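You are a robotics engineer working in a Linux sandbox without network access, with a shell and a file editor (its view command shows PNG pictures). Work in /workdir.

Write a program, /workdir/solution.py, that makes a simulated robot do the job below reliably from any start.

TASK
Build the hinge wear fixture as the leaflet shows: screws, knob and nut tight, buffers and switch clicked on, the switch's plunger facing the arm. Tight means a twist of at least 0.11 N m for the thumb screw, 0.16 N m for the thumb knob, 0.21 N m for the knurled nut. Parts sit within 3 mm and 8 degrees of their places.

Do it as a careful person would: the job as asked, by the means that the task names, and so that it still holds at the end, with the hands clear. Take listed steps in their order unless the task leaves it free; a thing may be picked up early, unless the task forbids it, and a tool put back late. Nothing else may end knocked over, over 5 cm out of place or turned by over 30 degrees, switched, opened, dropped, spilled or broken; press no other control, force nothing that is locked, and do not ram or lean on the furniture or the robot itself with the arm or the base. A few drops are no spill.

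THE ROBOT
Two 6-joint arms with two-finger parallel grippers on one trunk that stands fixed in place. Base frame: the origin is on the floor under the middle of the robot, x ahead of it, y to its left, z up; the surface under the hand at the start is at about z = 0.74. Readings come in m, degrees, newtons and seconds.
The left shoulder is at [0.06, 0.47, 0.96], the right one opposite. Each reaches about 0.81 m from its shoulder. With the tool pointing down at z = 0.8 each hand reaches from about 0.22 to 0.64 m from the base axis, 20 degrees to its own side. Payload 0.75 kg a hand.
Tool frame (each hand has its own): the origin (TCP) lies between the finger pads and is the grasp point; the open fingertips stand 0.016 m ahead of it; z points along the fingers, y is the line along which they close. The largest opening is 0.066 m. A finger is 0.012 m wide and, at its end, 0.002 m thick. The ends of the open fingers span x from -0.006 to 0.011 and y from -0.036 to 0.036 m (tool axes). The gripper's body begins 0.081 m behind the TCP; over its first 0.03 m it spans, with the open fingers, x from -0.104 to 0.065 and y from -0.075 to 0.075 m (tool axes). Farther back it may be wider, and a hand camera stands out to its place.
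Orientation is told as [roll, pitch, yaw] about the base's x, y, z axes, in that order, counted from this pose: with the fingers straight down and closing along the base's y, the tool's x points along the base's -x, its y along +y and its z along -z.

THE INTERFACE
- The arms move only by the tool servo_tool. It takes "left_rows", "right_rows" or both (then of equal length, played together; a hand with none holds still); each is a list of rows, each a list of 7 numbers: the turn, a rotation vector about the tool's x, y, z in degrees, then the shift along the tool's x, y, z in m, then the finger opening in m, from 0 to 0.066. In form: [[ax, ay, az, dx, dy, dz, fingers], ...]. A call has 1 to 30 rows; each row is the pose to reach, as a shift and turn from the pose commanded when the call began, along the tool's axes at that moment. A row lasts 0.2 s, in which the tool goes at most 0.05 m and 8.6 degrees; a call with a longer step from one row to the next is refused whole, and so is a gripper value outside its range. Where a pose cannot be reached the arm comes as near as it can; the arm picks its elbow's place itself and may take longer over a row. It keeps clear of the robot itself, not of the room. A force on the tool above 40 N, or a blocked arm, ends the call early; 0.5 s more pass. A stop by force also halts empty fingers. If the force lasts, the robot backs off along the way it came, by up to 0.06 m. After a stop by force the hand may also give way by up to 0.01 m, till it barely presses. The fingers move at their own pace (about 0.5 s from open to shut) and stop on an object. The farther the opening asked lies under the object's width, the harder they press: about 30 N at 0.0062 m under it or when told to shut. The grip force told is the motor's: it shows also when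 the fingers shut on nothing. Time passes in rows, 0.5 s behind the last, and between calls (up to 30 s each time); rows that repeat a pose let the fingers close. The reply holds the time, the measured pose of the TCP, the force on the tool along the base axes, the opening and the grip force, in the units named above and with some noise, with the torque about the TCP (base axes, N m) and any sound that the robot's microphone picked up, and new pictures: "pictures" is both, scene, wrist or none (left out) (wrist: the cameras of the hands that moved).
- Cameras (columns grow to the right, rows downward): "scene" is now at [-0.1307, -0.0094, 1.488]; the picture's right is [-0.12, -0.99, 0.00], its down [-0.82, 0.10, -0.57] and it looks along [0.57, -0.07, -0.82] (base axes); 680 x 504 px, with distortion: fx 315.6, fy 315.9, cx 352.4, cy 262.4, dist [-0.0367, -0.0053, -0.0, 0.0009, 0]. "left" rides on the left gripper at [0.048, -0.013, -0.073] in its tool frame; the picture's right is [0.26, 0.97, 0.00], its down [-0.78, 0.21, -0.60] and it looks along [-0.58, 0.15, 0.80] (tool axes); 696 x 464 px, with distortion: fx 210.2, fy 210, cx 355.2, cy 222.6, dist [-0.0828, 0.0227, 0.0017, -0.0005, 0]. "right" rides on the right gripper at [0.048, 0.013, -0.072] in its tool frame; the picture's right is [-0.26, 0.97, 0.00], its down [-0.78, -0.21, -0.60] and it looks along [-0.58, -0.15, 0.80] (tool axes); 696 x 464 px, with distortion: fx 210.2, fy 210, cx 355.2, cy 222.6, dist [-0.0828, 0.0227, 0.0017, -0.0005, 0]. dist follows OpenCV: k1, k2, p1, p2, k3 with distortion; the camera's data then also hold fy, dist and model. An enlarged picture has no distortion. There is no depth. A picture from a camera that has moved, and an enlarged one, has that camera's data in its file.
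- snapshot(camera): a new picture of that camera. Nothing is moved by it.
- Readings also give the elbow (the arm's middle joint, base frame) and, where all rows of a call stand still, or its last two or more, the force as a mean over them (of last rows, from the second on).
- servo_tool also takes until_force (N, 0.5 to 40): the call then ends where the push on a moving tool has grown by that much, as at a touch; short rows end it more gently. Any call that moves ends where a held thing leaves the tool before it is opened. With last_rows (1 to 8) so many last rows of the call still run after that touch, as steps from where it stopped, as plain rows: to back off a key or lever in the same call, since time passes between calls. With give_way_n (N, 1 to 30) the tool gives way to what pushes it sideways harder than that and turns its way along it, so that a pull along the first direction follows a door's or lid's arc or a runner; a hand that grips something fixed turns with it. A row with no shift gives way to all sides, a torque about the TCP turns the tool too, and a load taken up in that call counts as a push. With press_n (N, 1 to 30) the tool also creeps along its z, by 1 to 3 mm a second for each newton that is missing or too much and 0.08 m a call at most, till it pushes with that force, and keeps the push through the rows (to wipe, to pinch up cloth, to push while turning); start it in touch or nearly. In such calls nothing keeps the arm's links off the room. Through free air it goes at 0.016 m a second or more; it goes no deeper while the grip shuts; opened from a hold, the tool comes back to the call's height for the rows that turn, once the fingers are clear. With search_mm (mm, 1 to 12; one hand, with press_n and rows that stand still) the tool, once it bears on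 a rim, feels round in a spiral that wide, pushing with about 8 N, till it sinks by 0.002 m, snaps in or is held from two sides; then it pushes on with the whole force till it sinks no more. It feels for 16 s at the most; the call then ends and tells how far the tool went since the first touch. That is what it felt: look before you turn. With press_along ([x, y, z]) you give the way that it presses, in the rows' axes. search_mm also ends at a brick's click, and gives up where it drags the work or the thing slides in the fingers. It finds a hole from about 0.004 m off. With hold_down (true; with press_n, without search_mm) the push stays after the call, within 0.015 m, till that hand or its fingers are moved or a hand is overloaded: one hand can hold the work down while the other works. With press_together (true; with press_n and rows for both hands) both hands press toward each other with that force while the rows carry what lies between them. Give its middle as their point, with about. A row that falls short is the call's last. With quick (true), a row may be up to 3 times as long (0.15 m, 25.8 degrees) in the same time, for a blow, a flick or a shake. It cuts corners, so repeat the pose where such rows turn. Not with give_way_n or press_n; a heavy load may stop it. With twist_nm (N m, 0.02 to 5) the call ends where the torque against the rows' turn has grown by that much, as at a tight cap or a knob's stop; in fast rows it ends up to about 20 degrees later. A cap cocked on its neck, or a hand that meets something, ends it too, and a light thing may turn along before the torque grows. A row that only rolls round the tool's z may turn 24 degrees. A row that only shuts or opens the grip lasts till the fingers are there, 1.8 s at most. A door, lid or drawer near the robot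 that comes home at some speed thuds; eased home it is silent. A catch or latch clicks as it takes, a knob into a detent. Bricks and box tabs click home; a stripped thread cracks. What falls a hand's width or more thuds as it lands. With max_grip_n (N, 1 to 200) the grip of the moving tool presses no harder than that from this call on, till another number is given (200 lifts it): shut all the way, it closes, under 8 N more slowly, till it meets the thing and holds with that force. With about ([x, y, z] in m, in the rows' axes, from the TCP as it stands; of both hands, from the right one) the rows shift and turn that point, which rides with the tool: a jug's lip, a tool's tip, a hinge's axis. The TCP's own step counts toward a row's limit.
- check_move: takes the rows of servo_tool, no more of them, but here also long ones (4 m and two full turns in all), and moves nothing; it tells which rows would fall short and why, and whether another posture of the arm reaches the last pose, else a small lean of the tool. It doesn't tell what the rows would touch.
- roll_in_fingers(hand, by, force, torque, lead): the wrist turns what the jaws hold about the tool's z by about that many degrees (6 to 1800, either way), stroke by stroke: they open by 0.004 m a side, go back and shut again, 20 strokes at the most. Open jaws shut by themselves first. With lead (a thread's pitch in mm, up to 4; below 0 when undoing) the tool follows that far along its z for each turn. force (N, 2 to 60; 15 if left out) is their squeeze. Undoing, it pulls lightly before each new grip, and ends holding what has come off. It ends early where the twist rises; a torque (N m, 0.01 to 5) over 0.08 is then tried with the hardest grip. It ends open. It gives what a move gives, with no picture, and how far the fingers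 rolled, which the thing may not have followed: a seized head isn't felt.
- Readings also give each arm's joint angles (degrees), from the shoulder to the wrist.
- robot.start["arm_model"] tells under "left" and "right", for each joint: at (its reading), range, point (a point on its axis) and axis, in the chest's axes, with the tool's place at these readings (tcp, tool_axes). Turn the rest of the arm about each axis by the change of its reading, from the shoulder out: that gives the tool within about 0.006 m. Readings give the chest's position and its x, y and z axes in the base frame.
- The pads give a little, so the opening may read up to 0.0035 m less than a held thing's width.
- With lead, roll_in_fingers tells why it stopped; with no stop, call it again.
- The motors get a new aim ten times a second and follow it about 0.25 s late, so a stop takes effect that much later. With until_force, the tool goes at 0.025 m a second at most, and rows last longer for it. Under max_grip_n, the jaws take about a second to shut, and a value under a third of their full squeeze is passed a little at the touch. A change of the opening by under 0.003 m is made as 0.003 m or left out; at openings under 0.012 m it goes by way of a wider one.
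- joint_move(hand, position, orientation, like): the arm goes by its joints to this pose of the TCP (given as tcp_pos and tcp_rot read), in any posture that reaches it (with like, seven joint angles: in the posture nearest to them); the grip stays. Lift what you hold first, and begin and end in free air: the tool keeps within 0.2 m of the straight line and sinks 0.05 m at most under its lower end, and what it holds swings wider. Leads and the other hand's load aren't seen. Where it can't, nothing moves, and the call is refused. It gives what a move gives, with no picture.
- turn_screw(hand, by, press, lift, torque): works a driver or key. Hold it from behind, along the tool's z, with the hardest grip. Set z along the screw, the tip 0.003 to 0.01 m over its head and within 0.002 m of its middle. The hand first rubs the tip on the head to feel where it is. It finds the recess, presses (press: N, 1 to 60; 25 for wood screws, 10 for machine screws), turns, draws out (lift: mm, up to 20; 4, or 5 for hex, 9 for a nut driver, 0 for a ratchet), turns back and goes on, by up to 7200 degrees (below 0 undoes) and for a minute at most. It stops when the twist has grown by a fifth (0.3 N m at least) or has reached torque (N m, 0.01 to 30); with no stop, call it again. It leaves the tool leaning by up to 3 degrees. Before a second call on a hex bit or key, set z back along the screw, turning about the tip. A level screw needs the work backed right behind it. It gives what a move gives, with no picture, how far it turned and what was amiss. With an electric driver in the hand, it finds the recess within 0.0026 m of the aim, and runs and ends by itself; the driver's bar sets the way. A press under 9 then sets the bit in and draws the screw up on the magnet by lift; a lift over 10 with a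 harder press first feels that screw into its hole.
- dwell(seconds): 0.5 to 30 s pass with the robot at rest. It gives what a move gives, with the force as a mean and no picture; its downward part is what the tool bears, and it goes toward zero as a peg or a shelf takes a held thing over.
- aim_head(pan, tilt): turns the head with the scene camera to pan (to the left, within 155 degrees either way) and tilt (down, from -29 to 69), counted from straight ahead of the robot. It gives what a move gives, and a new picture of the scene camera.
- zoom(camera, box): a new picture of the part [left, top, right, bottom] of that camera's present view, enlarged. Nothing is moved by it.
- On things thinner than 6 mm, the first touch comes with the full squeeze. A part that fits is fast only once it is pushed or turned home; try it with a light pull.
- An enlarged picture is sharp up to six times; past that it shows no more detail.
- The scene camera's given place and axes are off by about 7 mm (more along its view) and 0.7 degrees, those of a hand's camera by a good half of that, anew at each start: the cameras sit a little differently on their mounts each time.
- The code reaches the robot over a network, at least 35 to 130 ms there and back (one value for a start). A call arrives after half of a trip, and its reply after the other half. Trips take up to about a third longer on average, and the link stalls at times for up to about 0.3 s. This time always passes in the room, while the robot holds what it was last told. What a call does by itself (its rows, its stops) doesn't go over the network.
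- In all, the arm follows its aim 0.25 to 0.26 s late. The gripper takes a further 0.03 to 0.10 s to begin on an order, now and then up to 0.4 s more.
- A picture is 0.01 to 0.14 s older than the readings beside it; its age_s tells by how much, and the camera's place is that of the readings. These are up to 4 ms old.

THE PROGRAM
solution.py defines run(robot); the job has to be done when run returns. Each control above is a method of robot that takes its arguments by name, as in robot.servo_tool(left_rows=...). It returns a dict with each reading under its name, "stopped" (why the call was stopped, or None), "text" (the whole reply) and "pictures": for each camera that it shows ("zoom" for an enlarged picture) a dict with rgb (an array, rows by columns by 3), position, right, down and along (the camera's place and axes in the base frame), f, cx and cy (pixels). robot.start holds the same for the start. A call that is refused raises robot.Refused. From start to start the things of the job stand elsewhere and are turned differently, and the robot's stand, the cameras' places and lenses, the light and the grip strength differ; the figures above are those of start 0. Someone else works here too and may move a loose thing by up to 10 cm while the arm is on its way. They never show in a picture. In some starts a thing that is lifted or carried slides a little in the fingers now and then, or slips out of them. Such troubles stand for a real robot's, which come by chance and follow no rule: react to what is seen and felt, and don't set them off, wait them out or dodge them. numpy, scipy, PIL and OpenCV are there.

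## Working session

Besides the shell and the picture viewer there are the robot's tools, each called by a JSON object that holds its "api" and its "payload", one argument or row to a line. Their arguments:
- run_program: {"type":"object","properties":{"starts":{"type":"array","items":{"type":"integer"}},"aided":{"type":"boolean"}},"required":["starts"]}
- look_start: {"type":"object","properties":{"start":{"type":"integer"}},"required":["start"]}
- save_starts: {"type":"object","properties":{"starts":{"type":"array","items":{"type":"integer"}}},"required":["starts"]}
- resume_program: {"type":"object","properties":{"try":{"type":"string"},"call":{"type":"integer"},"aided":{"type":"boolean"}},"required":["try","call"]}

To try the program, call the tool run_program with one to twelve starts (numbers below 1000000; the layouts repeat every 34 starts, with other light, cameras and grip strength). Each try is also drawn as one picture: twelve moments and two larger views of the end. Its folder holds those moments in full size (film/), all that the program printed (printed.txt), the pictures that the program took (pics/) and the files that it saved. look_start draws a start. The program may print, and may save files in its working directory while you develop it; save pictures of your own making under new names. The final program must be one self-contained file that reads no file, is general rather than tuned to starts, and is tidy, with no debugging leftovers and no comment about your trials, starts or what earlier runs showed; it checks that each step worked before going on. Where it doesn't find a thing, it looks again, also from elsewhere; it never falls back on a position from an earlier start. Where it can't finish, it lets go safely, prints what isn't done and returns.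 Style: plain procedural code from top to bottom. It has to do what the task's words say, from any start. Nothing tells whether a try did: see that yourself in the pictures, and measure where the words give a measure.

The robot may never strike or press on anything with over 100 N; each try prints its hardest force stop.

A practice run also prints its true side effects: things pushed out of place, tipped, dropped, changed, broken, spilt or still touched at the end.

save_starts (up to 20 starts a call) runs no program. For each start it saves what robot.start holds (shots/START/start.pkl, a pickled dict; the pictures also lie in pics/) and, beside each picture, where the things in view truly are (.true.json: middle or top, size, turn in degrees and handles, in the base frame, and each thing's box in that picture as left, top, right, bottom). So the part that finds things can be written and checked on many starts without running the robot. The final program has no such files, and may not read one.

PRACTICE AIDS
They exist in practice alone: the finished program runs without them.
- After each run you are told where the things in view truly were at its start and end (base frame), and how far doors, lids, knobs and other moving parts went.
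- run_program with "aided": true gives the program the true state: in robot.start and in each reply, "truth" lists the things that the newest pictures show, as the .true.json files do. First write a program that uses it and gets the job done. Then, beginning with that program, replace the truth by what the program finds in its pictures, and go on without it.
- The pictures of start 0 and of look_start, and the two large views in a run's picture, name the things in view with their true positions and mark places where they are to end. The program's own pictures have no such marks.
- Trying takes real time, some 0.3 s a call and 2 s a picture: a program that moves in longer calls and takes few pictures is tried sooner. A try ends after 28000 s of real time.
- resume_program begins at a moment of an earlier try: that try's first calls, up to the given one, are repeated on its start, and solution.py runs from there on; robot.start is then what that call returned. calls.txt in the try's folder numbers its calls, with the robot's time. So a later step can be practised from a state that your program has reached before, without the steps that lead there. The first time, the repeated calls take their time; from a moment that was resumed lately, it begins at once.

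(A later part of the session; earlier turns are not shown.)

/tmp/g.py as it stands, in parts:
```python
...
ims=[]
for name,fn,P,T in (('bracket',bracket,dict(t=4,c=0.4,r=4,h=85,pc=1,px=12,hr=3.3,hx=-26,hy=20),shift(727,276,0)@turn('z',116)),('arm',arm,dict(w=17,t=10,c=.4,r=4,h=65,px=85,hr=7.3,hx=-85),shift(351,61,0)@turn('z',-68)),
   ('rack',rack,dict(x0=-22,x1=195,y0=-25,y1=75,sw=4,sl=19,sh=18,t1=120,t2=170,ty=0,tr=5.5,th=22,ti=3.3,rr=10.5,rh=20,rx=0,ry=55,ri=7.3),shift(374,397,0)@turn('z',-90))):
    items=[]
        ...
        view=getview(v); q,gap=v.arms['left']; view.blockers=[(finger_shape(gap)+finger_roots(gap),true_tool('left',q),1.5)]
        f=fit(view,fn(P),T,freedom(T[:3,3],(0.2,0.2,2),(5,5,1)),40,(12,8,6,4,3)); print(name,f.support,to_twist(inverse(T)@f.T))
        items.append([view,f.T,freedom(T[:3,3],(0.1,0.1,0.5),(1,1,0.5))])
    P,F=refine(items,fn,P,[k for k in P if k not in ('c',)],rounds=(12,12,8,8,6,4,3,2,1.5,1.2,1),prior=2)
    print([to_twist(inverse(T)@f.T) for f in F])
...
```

View /tmp/m.png

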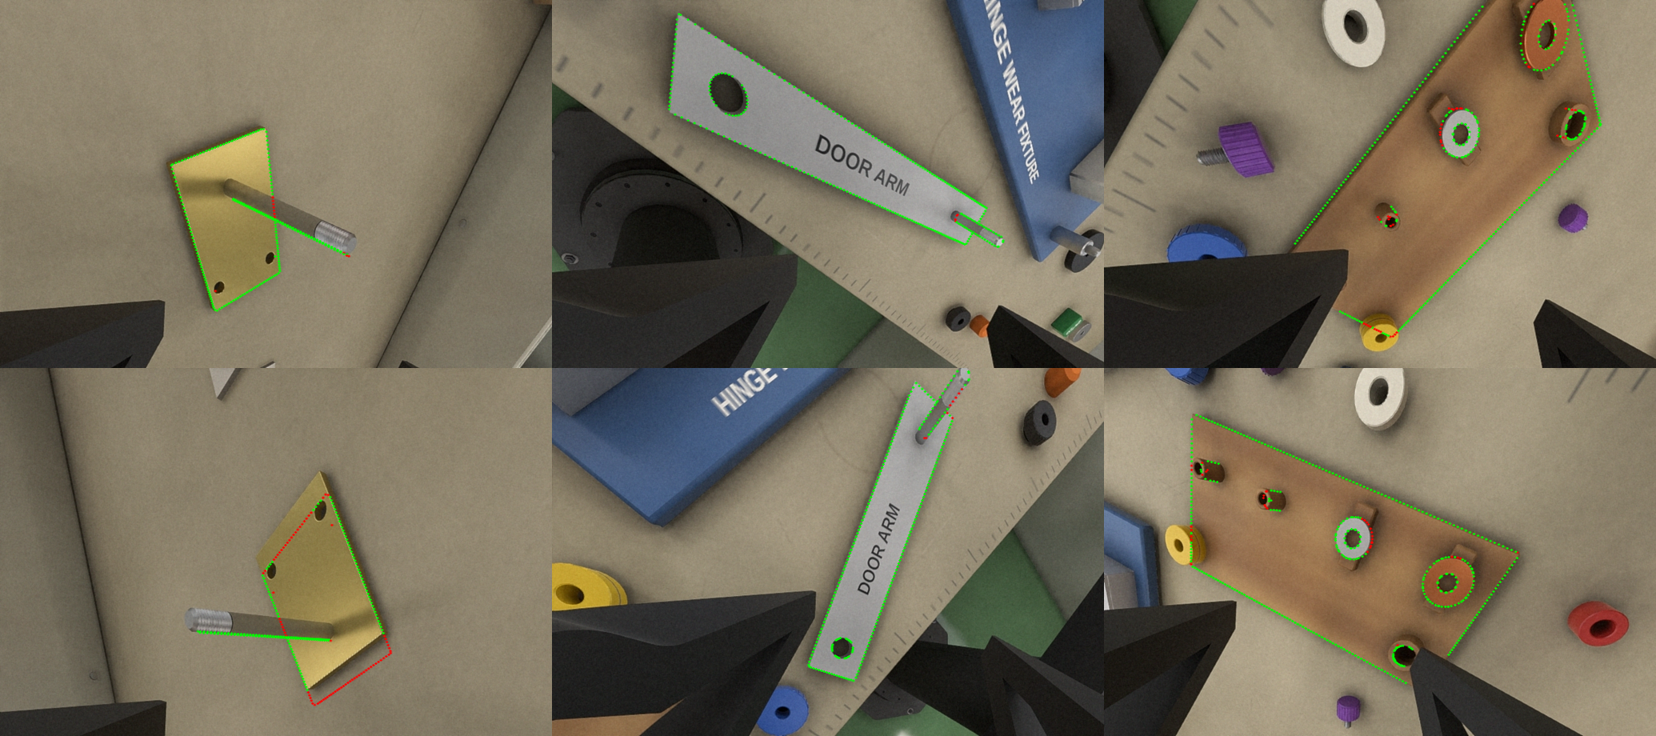

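```bash
cd /workdir/src; sed -i 's/px=12,hr/px=22,hr/; s/h=65,px=85/h=65,px=80/; s/rounds=(12,12,8,8,6,4,3,2,1.5,1.2,1)/rounds=(3,3,3,2,2,2,1.5,1.2,1)/; s/40,(12,8,6,4,3))/12,(4,3,2))/; s/x0=-22,x1=195,y0=-25,y1=75,sw=4,sl=19,sh=18/x0=-25,x1=195,y0=-25,y1=75,sw=5,sl=19,sh=17/; s/ry=55/ry=50/; s/tr=5.5,th=22/tr=5.3,th=21/' /tmp/g.py; python /tmp/g.py | grep -v "^\["
```

```text
bracket 0.9747292418772563 [-0.03  0.11 -0.29 -0.14 -0.71 -1.45]
bracket 0.9929328621908127 [ 0.03  0.03 -0.54 -1.24 -1.81 -1.9 ]
bracket 0.9797979797979798 [ 0.05  0.06 -0.61 -1.61 -2.51 -1.55]
rms 0.354 t=3.23(0.19) r=4.0(0.04) h=83.55(0.53) pc=0.73(0.52) px=22.38(0.12) hr=3.57(0.13) hx=-25.86(0.21) hy=20.38(0.19)
arm 0.9647058823529412 [-0.01 -0.01 -0.03  0.28 -0.49  0.49]
arm 0.9794520547945206 [ 0.01 -0.01  0.05  0.09 -0.16  0.46]
arm 0.9923076923076923 [ 0.01 -0.06 -0.18  0.27 -1.08 -0.15]
rms 0.438 w=16.84(0.06) t=10.68(0.44) r=3.95(0.12) h=62.83(0.77) px=75.78(0.51) hr=7.42(0.09) hx=-85.07(0.17)
rack 0.9548022598870056 [-0.03  0.01  0.19  0.7   0.21 -0.34]
rack 0.9259259259259259 [-0.08  0.01  0.27  0.78 -0.6  -0.46]
rack 0.9230769230769231 [-0.03  0.07  0.11  0.63  0.18 -0.41]
rack 0.9667359667359667 [-0.03  0.03  0.22  0.49 -0.36 -0.59]
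rack 0.9171483622350675 [-0.04  0.02  0.17 -0.34 -0.62 -0.74]
rms 0.522 x0=-24.92(0.10) x1=195.17(0.23) y0=-24.87(0.08) y1=74.91(0.12) sw=5.45(0.15) sl=17.65(0.14) sh=15.4(0.52) t1=119.84(0.19) t2=170.18(0.32) ty=0.17(0.13) tr=4.16(0.12) th=24.95(0.43) ti=3.4(0.10) rr=10.73(0.14) rh=20.93(0.48) rx=-0.01(0.22) ry=50.17(0.23) ri=7.31(0.11)
```

View /tmp/m.png

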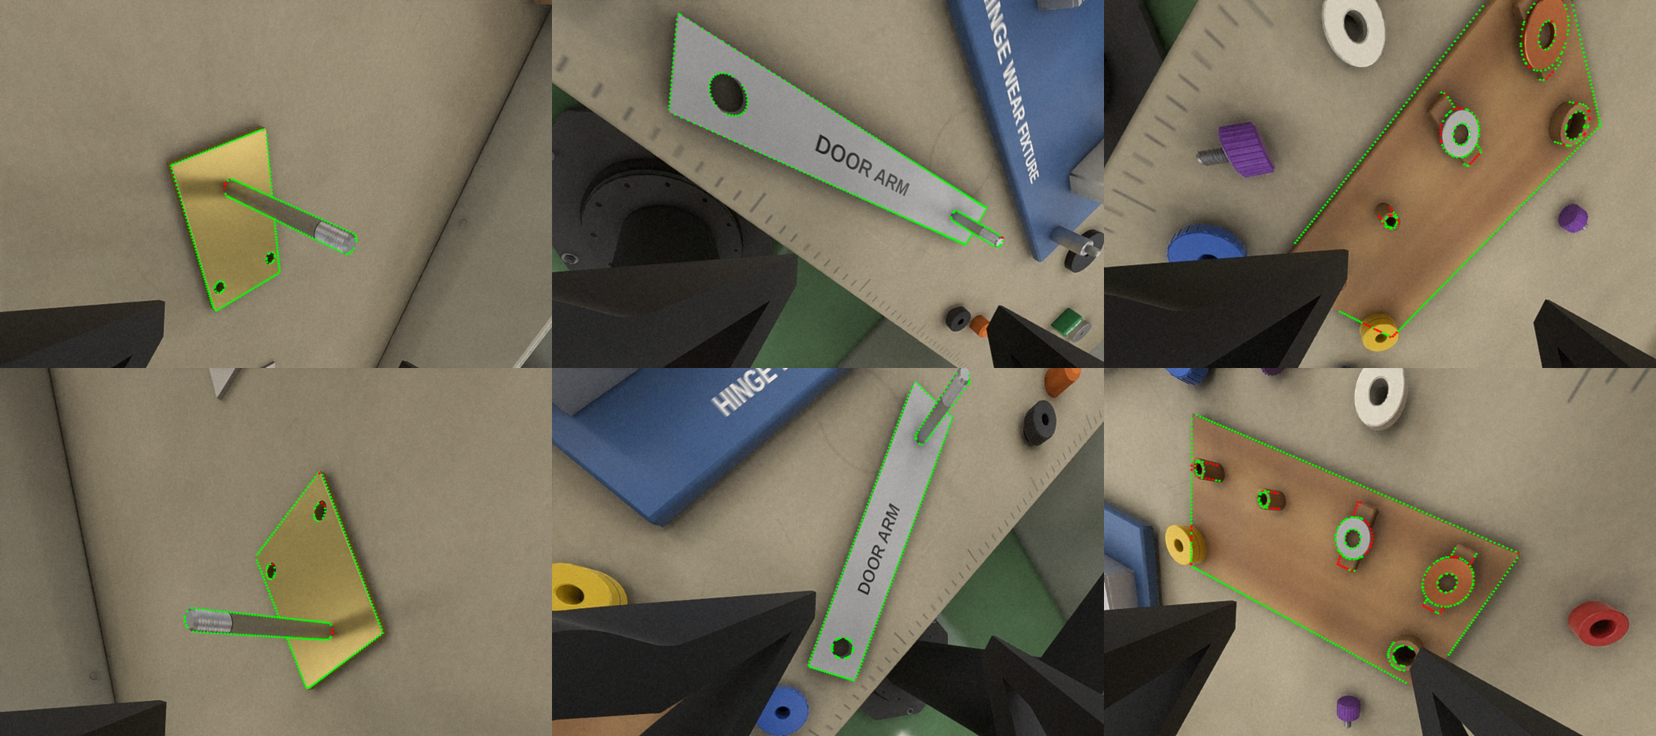

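```bash
cd /workdir; ls src dev runs
```

```text
dev:
ba.py
cal0.pkl
e1.py
e2.py
g1.py
g2.py
g3.py
g4.py
g5.py
g6.py
g7.py
kin.py
s1.py
s2.py
util.py
vis0.py
x0.py
xk.py

runs:
002_start0
003_start0
004_start0
005_start0
005_start1
006_start0
007_start13
008_start0
008_start1
008_start12
008_start13
008_start17
008_start18
008_start2
008_start3
008_start4
008_start5
008_start7
008_start8
009_start0
009_start8
010_start0
011_start0
012_start0

src:
build.py
debug.py
lib.py
p1_geom.py
p2_shapes.py
p3_fit.py
p4_arm.py
p5_calib.py
replay.py
x1.py
x2.py
```

```bash
cd /workdir/src; cat p1_geom.py p2_shapes.py p3_fit.py
```

```text
"""Builds the hinge wear fixture.

Lengths are in mm and angles in degrees. Poses are 4 x 4 matrices in the base frame, with z counted
from the table top. Things are found by fitting the outlines of their shapes to the pictures.
"""
from types import SimpleNamespace as Record

import cv2
import numpy as np
from scipy.spatial import ConvexHull
from scipy.spatial.transform import Rotation

TABLE_HEIGHT = 740.0
HANDS = ("left", "right")
state = Record()


class Trouble(Exception):
    """A step did not work."""


# ---------------------------------------------------------------------------------------- poses

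def shift(x=0.0, y=0.0, z=0.0):
    x, y, z = np.broadcast_arrays(x, y, z)
    T = np.tile(np.eye(4), x.shape + (1, 1))
    T[..., 0, 3], T[..., 1, 3], T[..., 2, 3] = x, y, z
    return T


def turn(axis, angle):
    angle = np.radians(angle)
    i, j = {"x": (1, 2), "y": (2, 0), "z": (0, 1)}[axis]
    T = np.tile(np.eye(4), np.shape(angle) + (1, 1))
    T[..., i, i] = T[..., j, j] = np.cos(angle)
    T[..., j, i], T[..., i, j] = np.sin(angle), -np.sin(angle)
    return T


def pose(R, position):
    T = shift(*position)
    T[:3, :3] = R
    return T


inverse = np.linalg.inv
length = np.linalg.norm


def moved(T, points):
    return np.asarray(points, float) @ T[:3, :3].T + T[:3, 3]


def from_twist(x):
    """The pose of a rotation vector and a shift."""
    return pose(Rotation.from_rotvec(x[:3], degrees=True).as_matrix(), x[3:])


def to_twist(T):
    return np.concatenate([Rotation.from_matrix(T[..., :3, :3]).as_rotvec(degrees=True), T[..., :3, 3]], -1)


def angle_between(a, b):
    return np.degrees(np.arctan2(length(np.cross(a, b), axis=-1), np.sum(a * b, -1)))


def lean(T):
    return angle_between(T[..., :3, 2], np.array([0, 0, 1.0]))


def heading(v):
    return np.degrees(np.arctan2(v[..., 1], v[..., 0]))


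def wrapped(angle):
    return (angle + 180) % 360 - 180


def aligning(a, b):
    """The smallest rotation that takes the direction a to b."""
    axis = np.cross(a, b)
    return from_twist(np.r_[axis / max(length(axis), 1e-9) * angle_between(a, b), 0, 0, 0])


# --------------------------------------------------------------------------------------- shapes

def solid(points, seen=True, opaque=True):
    """A convex piece of a shape."""
    points = np.asarray(points, float)
    hull = ConvexHull(points)
    faces = hull.equations
    edges = [(corners[k - 1], corners[k - 2], f, others[k])
             for f, (corners, others) in enumerate(zip(hull.simplices, hull.neighbors)) for k in range(3)
             if others[k] > f and faces[f, :3] @ faces[others[k], :3] < 1 - 1e-9]
    return Record(points=points, middle=points.mean(0), faces=faces, edges=np.array(edges), seen=seen,
                  opaque=opaque, planes=np.unique(faces.round(6), axis=0))


def mark(points, facing=1):
    """A closed line on a face that looks up or down, such as the rim of a hole."""
    return Record(points=points, middle=points.mean(0), planes=None, facing=facing, seen=True, opaque=False)


def box(x0, x1, y0, y1, z0, z1, bevel=0):
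    if bevel:
        c = bevel
        return (box(x0, x1, y0 + c, y1 - c, z0 + c, z1 - c) + box(x0 + c, x1 - c, y0, y1, z0 + c, z1 - c)
                + box(x0 + c, x1 - c, y0 + c, y1 - c, z0, z1))
    return [(x, y, z) for x in (x0, x1) for y in (y0, y1) for z in (z0, z1)]


def circle(r, z, x=0, y=0):
    a = np.arange(32) * np.pi / 16
    return np.c_[x + r * np.cos(a), y + r * np.sin(a), np.full(32, z)]


def cylinder(r, z0, z1, bevel=0, x=0, y=0):
    rings = [(r - bevel, z0), (r, z0 + bevel), (r, z1 - bevel), (r - bevel, z1)] if bevel else [(r, z0), (r, z1)]
    return np.vstack([circle(a, z, x, y) for a, z in rings])


def corners(shape):
    return np.vstack([piece.points for piece in shape])


def ring_shape(r, height, bore, bevel=0.4):
    return [solid(cylinder(r, 0, height, bevel)), mark(circle(bore, height)), mark(circle(bore, 0), -1)]


def finger_shape(opening):
    shape = []
    for side in (1, -1):
        g = opening / 2
        neck = [(-16.2, g + 3.9, -25), (16.3, g + 3.9, -25), (-16.2, g + 14, -25), (16.3, g + 20, -25)]
        shape.append(solid(np.array(box(-1.9, 8.1, g, g + 1.65, 15.7, 15.7) + neck) * [1, side, 1]))
    return shape


PIN_X, STUD_X, HOLE_X, HOLE_Y, POST_X, POST_Y = -85.0, 85.0, -123.0, 20.0, 128.1, 50.0
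FIXTURE = [solid(box(-155, 155, -75, 75, 1.7, 16.2, 2.8)),
           solid(box(-140.8, -53.2, -30.8, 30.8, 16, 42.5), opaque=False),
           solid(box(-140, -54, -30, 30, 16, 39.4), seen=False),
           solid(box(-3.3, 43.3, 37.7, 66.3, 16, 54.9)),
           solid(box(73.2, 97, -24.5, 24.5, 16, 61.6))]
for _side in (1, -1):
    FIXTURE += [solid(box(73.2, 97, 19.8 * _side, 25 * _side, 61.6, 69)),
                solid(cylinder(7.85, 15, 55.2, 0.8, POST_X, POST_Y * _side)),
                solid(cylinder(3.85, 54, 67, 1, POST_X, POST_Y * _side)),
                mark(circle(3, 39.5, HOLE_X, HOLE_Y * _side))]


# --------------------------------------------------------------------------- fitting to pictures

WIDE = (32, 24, 24, 16, 16, 12, 12, 8, 8, 6, 4, 2, 1.2, 1)


def make_view(rgb, T, f, centre):
    """A pinhole picture taken from the pose T."""
    soft = cv2.GaussianBlur(rgb.astype(np.float32), (0, 0), 0.8)
    r, g, b = cv2.split(soft)
    return Record(rgb=rgb, soft=soft, T=T, f=f, centre=np.array(centre, float), blockers=[],
                  layers=np.dstack([(r + g + b) / 3, r - b, 1.2 * g - 0.6 * (r + b)]))


def told_pose(picture):
    u, _, vt = np.linalg.svd(np.stack([picture["right"], picture["down"], picture["along"]], 1))
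    return pose(u @ vt, np.array(picture["position"]) * 1000 - [0, 0, TABLE_HEIGHT])


def project(view, points):
    local = moved(inverse(view.T), points)
    return local[..., :2] / np.maximum(local[..., 2:], 1) * view.f + view.centre


def hidden(shape, eye, points, margin):
    """Which points the shape, grown by the margin, hides from the eye."""
    result = np.zeros(len(points), bool)
    for piece in shape:
        if piece.opaque:
            normals, offsets = piece.planes[:, :3], piece.planes[:, 3] - margin
            a, b = normals @ eye + offsets, points @ normals.T + offsets
            crossing = a / np.where(a == b, 1e-9, a - b)
            enter = np.where(a > 0, np.where(b < 0, crossing, 2), 0).max(1)
            result |= enter < np.where((a <= 0) & (b > 0), crossing, 1).min(1)
    return result


def outline(shape, eye, step):
    """Points on the shape's visible outline, and the outline's outward normals as seen from the eye."""
    found = []
    for k, piece in enumerate(shape): #D
    #F for piece in shape:
        sight = eye - piece.middle
        if piece.planes is not None and piece.seen:
            front = piece.faces[:, :3] @ eye + piece.faces[:, 3] > 0
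            first, second = piece.edges[front[piece.edges[:, 2]] != front[piece.edges[:, 3]], :2].T
        elif piece.planes is None and sight[2] * piece.facing > 0.2 * length(sight):
            first = np.arange(len(piece.points))
            second = np.roll(first, 1)
        else:
            continue
        a, b = piece.points[first], piece.points[second]
        normals = np.cross(a - eye, b - eye)
        spans = length(normals, axis=1) / length(a - eye, axis=1) / length(b - eye, axis=1)
        normals *= np.sign(normals @ sight)[:, None]
        ends = np.cumsum(spans)
        places = np.arange(step / 2, ends[-1] if len(ends) else 0, step)
        i = np.searchsorted(ends, places)
        found.append(np.c_[b[i] + (a[i] - b[i]) * ((ends[i] - places) / spans[i])[:, None], normals[i]])
        found[-1] = np.c_[found[-1], np.full(len(i), k), second[i], first[i], (ends[i] - places) / spans[i]] #D
    found = np.vstack(found)
    found = found[~hidden(shape, eye, found[:, :3], -0.2)]
    state.raw = found #D
    return found[:, :3], found[:, 3:6]


def edge_profiles(view, shape, T, reach):
    """The picture's contrast across the shape's outline, up to reach pixels to either side."""
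    M = inverse(view.T) @ T
    points, normals = outline(shape, inverse(M)[:3, 3], (3 if view.f < 800 else 5) / view.f)
    points = moved(T, points)
    pixels = project(view, points)
    keep = np.all((pixels > 3) & (pixels < np.array(view.rgb.shape[1::-1]) - 4), axis=1)
    for other, where, margin in view.blockers:
        back = inverse(where)
        keep[keep] = ~hidden(other, moved(back, view.T[:3, 3]), moved(back, points[keep]), margin)
    if keep.sum() < 8:
        return None
    state.raw = state.raw[keep] #D
    points, pixels, normals = points[keep], pixels[keep], (normals[keep] @ M[:3, :3].T)[:, :2]
    normals /= length(normals, axis=1)[:, None]
    across = pixels[:, None] + normals[:, None] * np.arange(-reach - 1, reach + 2)[:, None]
    values = sum(cv2.remap(view.layers, (across + k * normals[:, None, ::-1] * [-1, 1]).astype(np.float32), None,
                           cv2.INTER_LINEAR, borderMode=cv2.BORDER_REPLICATE) for k in (-1.5, 0, 1.5)) / 3
    contrast = length(values[:, 2:] - values[:, :-2], axis=2) / (values[:, :, 0].mean(1)[:, None] + 40)
    local = moved(inverse(view.T), points)
    slopes = np.c_[normals, -(normals * local[:, :2]).sum(1) / local[:, 2]] * view.f / local[:, 2:]
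    slopes = slopes @ view.T[:3, :3].T
    return Record(points=points, pixels=pixels, normals=normals, contrast=contrast, slopes=slopes)


def freedom(centre, turns, shifts, frame=np.eye(4)):
    """The likely errors of a pose: turns about the centre and shifts, along the frame's axes."""
    axes = frame[:3, :3].T
    turns, shifts = axes * np.reshape(turns, (-1, 1)), axes * np.reshape(shifts, (-1, 1))
    return np.vstack([np.c_[turns, np.cross(centre, np.radians(turns))], np.c_[0 * shifts, shifts]])


def fit(view, shape, T, errors, search=0, widths=(6, 3, 1.5, 1)):
    """Moves the shape from the pose T, within its likely errors, onto the picture's edges."""
    def jacobian(edges):
        motions = np.cross(np.radians(errors[None, :, :3]), edges.points[:, None]) + errors[None, :, 3:]
        return np.einsum("nk,njk->nj", edges.slopes, motions)

    def stepped(T, dx):
        x = dx @ errors
        centre = T[:3, 3]
        return shift(*centre + x[3:] + np.cross(np.radians(x[:3]), centre)) @ from_twist(np.r_[x[:3], -0 * centre]) \
            @ shift(*-centre) @ T

    missed = Record(T=T, support=0.0, count=0)
    x, unit = np.zeros(len(errors)), np.eye(len(errors))
    if search:
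        edges = edge_profiles(view, shape, T, search)
        if edges is None:
            return missed
        votes = cv2.GaussianBlur(cv2.dilate(np.minimum(edges.contrast, 0.25), np.ones((1, 3))), (7, 1), 1.5)
        steps = np.linspace(-0.7 * search, 0.7 * search, min(2 * search, 41))
        steps = np.stack(np.meshgrid(steps, steps), -1).reshape(-1, 2)
        cells = np.clip(np.rint(steps @ edges.normals.T).astype(int) + search, 0, 2 * search)
        best = steps[votes[np.arange(len(votes)), cells].sum(1).argmax()]
        J = jacobian(edges)
        x = np.linalg.solve(J.T @ J / 50 + unit, J.T @ (edges.normals @ best) / 50)
        T = stepped(T, x)
    for width in widths:
        reach = int(3 * width + 2)
        edges = edge_profiles(view, shape, T, reach)
        if edges is None:
            return missed
        a, b, c = edges.contrast[:, :-2], edges.contrast[:, 1:-1], edges.contrast[:, 2:]
        peak = (b > a) & (b >= c) & (b > 0.04)
        offsets = np.arange(1 - reach, reach) + 0.5 * peak * (a - c) / np.minimum(a - 2 * b + c, -1e-9)
        J, dx = jacobian(edges), 0 * x
        for _ in range(4):
            pull = peak * np.minimum(b, 0.3) * np.exp(-0.5 * ((offsets - (J @ dx)[:, None]) / width) ** 2)
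            weights = pull.sum(1) / (pull.sum(1) + 0.05)
            misses = (pull * offsets).sum(1) / (pull.sum(1) + 1e-9)
            weighted = J.T * weights / (4 * width ** 2)
            dx = np.linalg.solve(weighted @ J + unit, weighted @ misses - x)
        x, T = x + dx, stepped(T, dx)
    return Record(T=T, support=float(np.mean(weights > 0.5)), count=len(weights), strain=length(x),
                  edges=edges, weights=weights, J=J, r=misses - J @ dx, raw=state.raw, #D
                  spread=errors.T @ inverse(weighted @ J + unit) @ errors)


def best_fit(fits):
    return max(fits, key=lambda found: found.support)
```

```bash
cd /workdir/src; cat p4_arm.py p5_calib.py
```

```text
# ----------------------------------------------------------------------------------------- arms

SHOULDER = {"left": np.array([60, 470, 220.0]), "right": np.array([60, -470, 220.0])}
JOINT_SIGNS = {"left": np.array([-1, 1, 1, -1, 1, -1]), "right": np.ones(6)}
JOINT_AXES = "zyyzyz"
LINKS = [shift(), shift(60, 0, 300), shift(0, 0, 300), shift(), shift(), shift(0, 0, 199.4)]
UPPER_ARM, FOREARM, HAND_LENGTH = np.hypot(60, 300), 300.0, 199.4
TOOL_DOWN = turn("y", 180)
FULL_OPENING = 66.0


def link_poses(hand, q):
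    """The poses behind each of the six joints, and the tool's."""
    T, poses = shift(*SHOULDER[hand]), []
    for j in range(6):
        poses.append(T @ turn(JOINT_AXES[j], q[..., j]))
        T = poses[-1] @ LINKS[j]
    return poses + [T]


def forward(hand, q):
    return link_poses(hand, q)[6]


def backward(hand, T):
    """The joint angles for tool poses; NaN where they are out of reach."""
    wrist = T[..., :3, 3] - HAND_LENGTH * T[..., :3, 2] - SHOULDER[hand]
    radius = length(wrist[..., :2], axis=-1)
    bend = (radius ** 2 + wrist[..., 2] ** 2 - UPPER_ARM ** 2 - FOREARM ** 2) / (2 * UPPER_ARM * FOREARM)
    bend = np.arccos(np.where(abs(bend) < 1, bend, np.nan))
    upper = np.arctan2(radius, wrist[..., 2]) - np.arctan2(FOREARM * np.sin(bend), UPPER_ARM + FOREARM * np.cos(bend))
    offset = np.degrees(np.arctan2(60, 300))
    q1, q2, q3 = heading(wrist), np.degrees(upper) - offset, np.degrees(bend) + offset
    R = turn("y", -q2 - q3) @ turn("z", -q1) @ T
    q5 = np.degrees(np.arccos(np.clip(R[..., 2, 2], -1, 1)))
    return np.stack([q1, q2, q3, heading(R[..., :2, 2]), q5, heading(R[..., 2, :2] * [-1, 1])], -1)


def jacobian(hand, q):
    """The tool's turn and shift for one degree of each joint."""
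    poses = link_poses(hand, q)
    axes = np.array([T[:3, "xyz".index(axis)] for T, axis in zip(poses, JOINT_AXES)])
    levers = poses[6][:3, 3] - np.array([T[:3, 3] for T in poses[:6]])
    return np.vstack([axes.T, np.radians(np.cross(axes, levers)).T])


def weight_torques(q):
    """What the arm's own weight loads its joints with, in N m."""
    upper, fore = np.radians(q[..., 1]), np.radians(q[..., 1] + q[..., 2])
    roll, pitch = np.radians(q[..., 3]), np.radians(q[..., 4])
    hand = 0.7 * (np.sin(fore) * np.cos(pitch) + np.cos(fore) * np.sin(pitch) * np.cos(roll))
    elbow = hand + 3.8 * np.sin(fore)
    shoulder = elbow + 20.6 * (0.06 * np.cos(upper) + 0.3 * np.sin(upper))
    wrist = 0.7 * (np.cos(fore) * np.sin(pitch) + np.sin(fore) * np.cos(pitch) * np.cos(roll))
    return np.stack([0 * upper, shoulder, elbow, -0.7 * np.sin(fore) * np.sin(pitch) * np.sin(roll), wrist,
                     0 * upper], -1)


def read_joints(hand, reply):
    """The joint angles, refined by the finer readings of the tool's and the elbow's place."""
    q = np.array(reply[hand + "_joint angles"])[[0, 1, 3, 4, 5, 6]] * JOINT_SIGNS[hand]
    poses, J = link_poses(hand, q), jacobian(hand, q)
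    tool, elbow = (np.array(reply[hand + key]) * 1000 - [0, 0, TABLE_HEIGHT] for key in ("_tcp_pos", "_elbow"))
    R = Rotation.from_euler("xyz", reply[hand + "_tcp_rot"], degrees=True).as_matrix() @ TOOL_DOWN[:3, :3]
    swing = np.radians(np.cross(J[:3].T, poses[2][:3, 3] - SHOULDER[hand])).T * [1, 1, 0, 0, 0, 0]
    A = np.vstack([J[3:] / 0.1, swing / 0.1, J[:3] / 0.04, np.eye(6) / 0.04])
    b = np.r_[(tool - poses[6][:3, 3]) / 0.1, (elbow - poses[2][:3, 3]) / 0.1,
              Rotation.from_matrix(R @ poses[6][:3, :3].T).as_rotvec(degrees=True) / 0.04, np.zeros(6)]
    return q + np.linalg.lstsq(A, b, rcond=None)[0]


def take_readings(reply):
    state.reply = reply
    for hand, arm in state.arms.items():
        arm.q = read_joints(hand, reply)
        arm.gap = reply[hand + "_finger_gap"] * 1000
    return reply


def joint_errors(errors, q):
    return errors[6:12] + errors[12:18] * weight_torques(q)


def base_error(hand, errors):
    return shift(*SHOULDER[hand]) @ from_twist(errors[:6]) @ shift(*-SHOULDER[hand])


def true_tool(hand, q=None, errors=None):
    """Where the tool really is at the given, else the present, joint readings."""
    arm = state.arms[hand]
    q, errors = arm.q if q is None else q, arm.errors if errors is None else errors
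    return base_error(hand, errors) @ forward(hand, q + joint_errors(errors, q))


def joints_for(hand, T):
    """The joint readings at which the tool really is at the poses T."""
    errors = state.arms[hand].errors
    q = backward(hand, inverse(base_error(hand, errors)) @ T)
    return q - joint_errors(errors, q - errors[6:12])


def droop(q):
    """How far the joints come to rest beyond their command, friction aside."""
    return np.array([0, 0, 0.35, 0, 0.15, 0]) + np.array([0, 0.155, 0, 0, 0, 0]) * weight_torques(q)


def friction(q):
    """How far the joints trail their command by friction."""
    return np.array([0.2, 0, 0.33, 0.3, 0.3, 0.3]) + np.array([0, 0.11, 0, 0, 0, 0]) * abs(weight_torques(q))


def send(commands, **options):
    """Plays lists of joint commands, one row each, for one or both hands."""
    count = len(next(iter(commands.values())))
    for first in range(0, count, 30):
        rows = {}
        for hand, path in commands.items():
            arm, path = state.arms[hand], np.array(path[first:first + 30])
            steps = to_twist(inverse(forward(hand, arm.command)) @ forward(hand, path)) / [1, 1, 1, 1000, 1000, 1000]
            rows[hand + "_rows"] = [step + [arm.opening / 1000] for step in steps.tolist()]
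        reply = take_readings(state.robot.servo_tool(**rows, **options))
        for hand, path in commands.items():
            arm = state.arms[hand]
            arm.command = arm.q.copy() if reply["stopped"] else path[first:first + 30][-1]
        log("send", {h: (state.arms[h].command, state.arms[h].q) for h in commands}, options, reply) #D
        if reply["stopped"]:
            break
    return reply


def spaced(hand, commands, speed):
    """Rows from the present command through the given ones, at that share of the top speed."""
    rows, last = [], state.arms[hand].command
    for q in commands:
        line = np.linspace(last, q, 9)
        T = forward(hand, line)
        steps = to_twist(inverse(T[:-1]) @ T[1:])
        size = 8 * max(length(steps[:, :3], axis=1).max() / 8.2, length(steps[:, 3:], axis=1).max() / 47)
        rows += list(np.linspace(last, q, int(size / speed) + 2)[1:])
        last = q
    return rows


def aimed(start, goals):
    """Joint commands that bring the joints from start through the goals in spite of droop and friction."""
    goals = np.array(goals)
    ways = np.clip(np.diff(np.vstack([start, goals]), axis=0) / 0.12, -1, 1)
    return goals - droop(goals) + ways * friction(goals)


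def travel(hand, goals, speed=0.8, **options):
    """Moves through joint readings."""
    rows = spaced(hand, aimed(state.arms[hand].q, goals), speed)
    return send({hand: rows + rows[-1:]}, **options)


def anchor(hand):
    """Commands the present pose anew, so that the command is known again."""
    arm = state.arms[hand]
    arm.command = arm.q - droop(arm.q)
    T = forward(hand, arm.command)
    angles = Rotation.from_matrix((T @ TOOL_DOWN)[:3, :3]).as_euler("xyz", degrees=True)
    take_readings(state.robot.joint_move(hand=hand, position=((T[:3, 3] + [0, 0, TABLE_HEIGHT]) / 1000).tolist(),
                                         orientation=angles.tolist(), like=list(state.reply[hand + "_joint angles"])))


def set_opening(hand, opening, **options):
    arm = state.arms[hand]
    arm.opening = min(opening, FULL_OPENING)
    return send({hand: [arm.command] * 3}, **options)


def parking(hand):
    return backward(hand, shift(300, 500 if hand == "left" else -500, 310) @ TOOL_DOWN)


# -------------------------------------------------------------------------------- hand cameras

def camera_pose(hand, q=None, errors=None):
    arm = state.arms[hand]
    errors = arm.errors if errors is None else errors
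    return true_tool(hand, q, errors) @ from_twist(errors[18:]) @ arm.mount


def zoomed(camera, bounds, T=None):
    picture = state.robot.zoom(camera=camera, box=[float(x) for x in bounds])["pictures"]["zoom"]
    log("zoom", camera, picture) #D
    return make_view(picture["rgb"], told_pose(picture) if T is None else T, picture["f"],
                     (picture["cx"], picture["cy"]))


def hand_view(hand, points, border):
    """An enlarged picture from the hand's camera around the points, with the fingers marked as in the way."""
    arm = state.arms[hand]
    lens, size = arm.lens, np.array(arm.lens.rgb.shape[1::-1])
    lens.T = camera_pose(hand)
    pixels = project(lens, points)
    low, high = np.clip(pixels.min(0) - border, 0, size), np.clip(pixels.max(0) + border, 0, size)
    half = size / 2 * np.clip(np.max((high - low) / size), 1 / 5, 1)
    middle = np.clip((low + high) / 2, half, size - half)
    view = zoomed(hand, np.r_[middle - half, middle + half], lens.T)
    view.blockers.append((finger_shape(arm.gap) + finger_roots(arm.gap), true_tool(hand), 1.5))
    return view


def finger_roots(opening):
    g = opening / 2
    return [solid(np.array(box(-16, 18, g + 3, g + 21, -25, -25) + box(-26, 26, g, g + 32, -81, -50)) * [1, side, 1])
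            for side in (1, -1)]


def start_up(robot):
    state.robot, state.arms = robot, {}
    for hand in HANDS:
        q, picture = read_joints(hand, robot.start), robot.start["pictures"][hand]
        state.arms[hand] = Record(errors=np.zeros(24), opening=FULL_OPENING, held=None,
                                  mount=inverse(forward(hand, q)) @ told_pose(picture),
                                  lens=make_view(picture["rgb"], None, picture["f"], (picture["cx"], picture["cy"])))
    take_readings(robot.start)
    for hand in HANDS:
        anchor(hand)
        travel(hand, [parking(hand)])


# ---------------------------------------------------------------------------------- calibration

# The likely errors of an arm: its base, its joint readings, their growth with load, its camera's mount.
ARM_ERRORS = np.r_[0.4, 0.4, 0.3, 5, 5, 6, 0.01, 0.8, 0.8, 1.5, 1.5, 4,
                   0.001, 0.05, 0.08, 0.2, 0.2, 0.001, 0.5, 0.5, 0.5, 3, 3, 3]


def tool_poses(bearing, tilt, spin):
    """Tool orientations whose fingers lean by tilt from straight down toward the bearing."""
    return turn("z", bearing) @ turn("y", 180 - np.asarray(tilt)) @ turn("z", spin)


def grid(*values):
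    return [v.ravel() for v in np.meshgrid(*values, indexing="ij")]


def comfortable(q):
    """Whether joint angles keep away from the limits and from the stretched postures."""
    with np.errstate(invalid="ignore"):
        return np.all((q > [-110, -50, 27, -100, 14, -162]) & (q < [110, 90, 150, 100, 118, 162]), axis=-1)


def sighting(view, found, T, slack):
    """A fit of a thing whose pose is T, with the weights of its errors in the camera's frame."""
    to_camera = inverse(view.T)
    R, p = to_camera[:3, :3], to_camera[:3, 3]
    change = np.block([[R, np.zeros((3, 3))], [np.radians(np.cross(p, R.T).T), R]])
    noise = change @ found.spread @ change.T + np.diag(np.repeat(slack, 3) ** 2)
    return Record(seen=to_camera @ found.T, weights=inverse(np.linalg.cholesky(noise)))


def solve_calibration():
    """Finds the errors of both arms and the fixture's pose that explain all sightings best."""
    def unpack(x):
        errors = dict(zip(HANDS, x[:48].reshape(2, 24) * ARM_ERRORS))
        return errors, state.first_guess @ from_twist(np.array([0, 0, 3, 20, 20, 0]) * x[[48, 48, 48, 49, 50, 48]])

    def residuals(x):
        errors, fixture = unpack(x)
        result = [x]
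        for hand, arm in state.arms.items():
            mount = from_twist(errors[hand][18:]) @ arm.mount
            result.append(arm.fingers.weights @ to_twist(arm.fingers.seen @ mount))
            if arm.sightings:
                cameras = camera_pose(hand, np.array([s.q for s in arm.sightings]), errors[hand])
                misses = to_twist(np.array([s.seen for s in arm.sightings]) @ inverse(fixture) @ cameras)
                misses = np.einsum("nij,nj->ni", np.array([s.weights for s in arm.sightings]), misses)
                result.append(misses.ravel())
        return np.concatenate(result)

    x = state.calibration
    for repeat in range(3):
        r = residuals(x)
        J = np.array([residuals(x + 1e-4 * step) - r for step in np.eye(len(x))]).T / 1e-4
        sizes = np.mean(r[len(x):].reshape(-1, 6) ** 2, 1) if repeat else np.zeros((len(r) - len(x)) // 6)
        trust = np.r_[np.ones(len(x)), np.repeat(1 + sizes / 4, 6) ** -0.5]
        x = x - np.linalg.lstsq(J * trust[:, None], r * trust, rcond=None)[0]
    state.calibration = x
    state.calres = residuals(x) #D
    errors, state.fixture = unpack(x)
    for hand, arm in state.arms.items():
        arm.errors = errors[hand]


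def sight_fingers(hand):
    set_opening(hand, 30)
    T, shape = true_tool(hand), finger_shape(state.arms[hand].gap)
    view = hand_view(hand, moved(T, corners(shape)), 10)
    view.blockers = []
    found = fit(view, shape, T, freedom(T[:3, 3], 0.5, 3), search=40, widths=(8, 4, 2, 1, 1))
    show("fingers", view, found) #D
    state.arms[hand].fingers = sighting(view, found, T, (0.1, 0.5))


def calibration_postures(hand, count):
    """Postures as unlike each other as can be, from which the hand's camera sees the fixture."""
    target = moved(state.fixture, [0, 0, 30])
    side, tilt, spin, distance = grid((-50, -25, 0, 25, 50), (0, 15, 30, 45, 60), range(-135, 136, 45), (230, 300, 400))
    T = tool_poses(heading(target - SHOULDER[hand]) + side, tilt, spin)
    sight = state.arms[hand].mount[:3, 3] + distance[:, None] * [-0.17, 0, 0.985]
    T[:, :3, 3] = target - np.einsum("nij,nj->ni", T[:, :3, :3], sight)
    q = joints_for(hand, T)
    body = np.array([T @ [x, y, -100, 1] for x in (-104, 65) for y in (-75, 75)])
    free = (T[:, 2, 3] > 150) & (body[..., 2].min(0) > 150) & (body[..., 0].max(0) < target[0] + 60)
    q = q[comfortable(q) & free & (abs(q[:, 3]) < 60) & (T[:, 1, 3] * np.sign(SHOULDER[hand][1]) > -80)]
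    scaled = q * [2, 2, 1.5, 1, 1.5, 0.6]
    chosen = [np.argmin(length(scaled - scaled.mean(0), axis=1))]
    while len(chosen) < count:
        chosen.append(np.argmax(length(scaled[:, None] - scaled[chosen], axis=2).min(1)))
    return [q[chosen[0]]] + sorted(q[chosen[1:]], key=lambda angles: angles[5])


def calibrate():
    """Learns the errors of both arms from pictures of the fixture."""
    state.first_guess, state.calibration = state.fixture, np.zeros(51)
    for hand, arm in state.arms.items():
        arm.sightings = []
        sight_fingers(hand)
        arm.opening = FULL_OPENING
    solve_calibration()
    for hand, arm in state.arms.items():
        for q in calibration_postures(hand, 10):
            travel(hand, [q])
            view = hand_view(hand, moved(state.fixture, corners(FIXTURE)), 25)
            errors = np.vstack([freedom(view.T[:3, 3], 3, 10), freedom(state.fixture[:3, 3], 1, 3)])
            found = Record(support=0)
            for roll, search in ((0, 0), (0, 70), (5, 0), (-5, 0), (5, 70), (-5, 70)):
                if found.support < 0.8:
                    start = view.T @ turn("z", roll) @ inverse(view.T) @ state.fixture
                    found = best_fit([found, fit(view, FIXTURE, start, errors, search, WIDE)])
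            show("calibration", view, found) #D
            if found.support > 0.7 and found.count > 100:
                arm.sightings.append(sighting(view, found, state.fixture, (0.06, 0.25)))
                arm.sightings[-1].q = arm.q
                solve_calibration()
        travel(hand, [parking(hand)])
        if len(arm.sightings) < 4:
            raise Trouble(f"the {hand} hand's camera does not make out the fixture")
```

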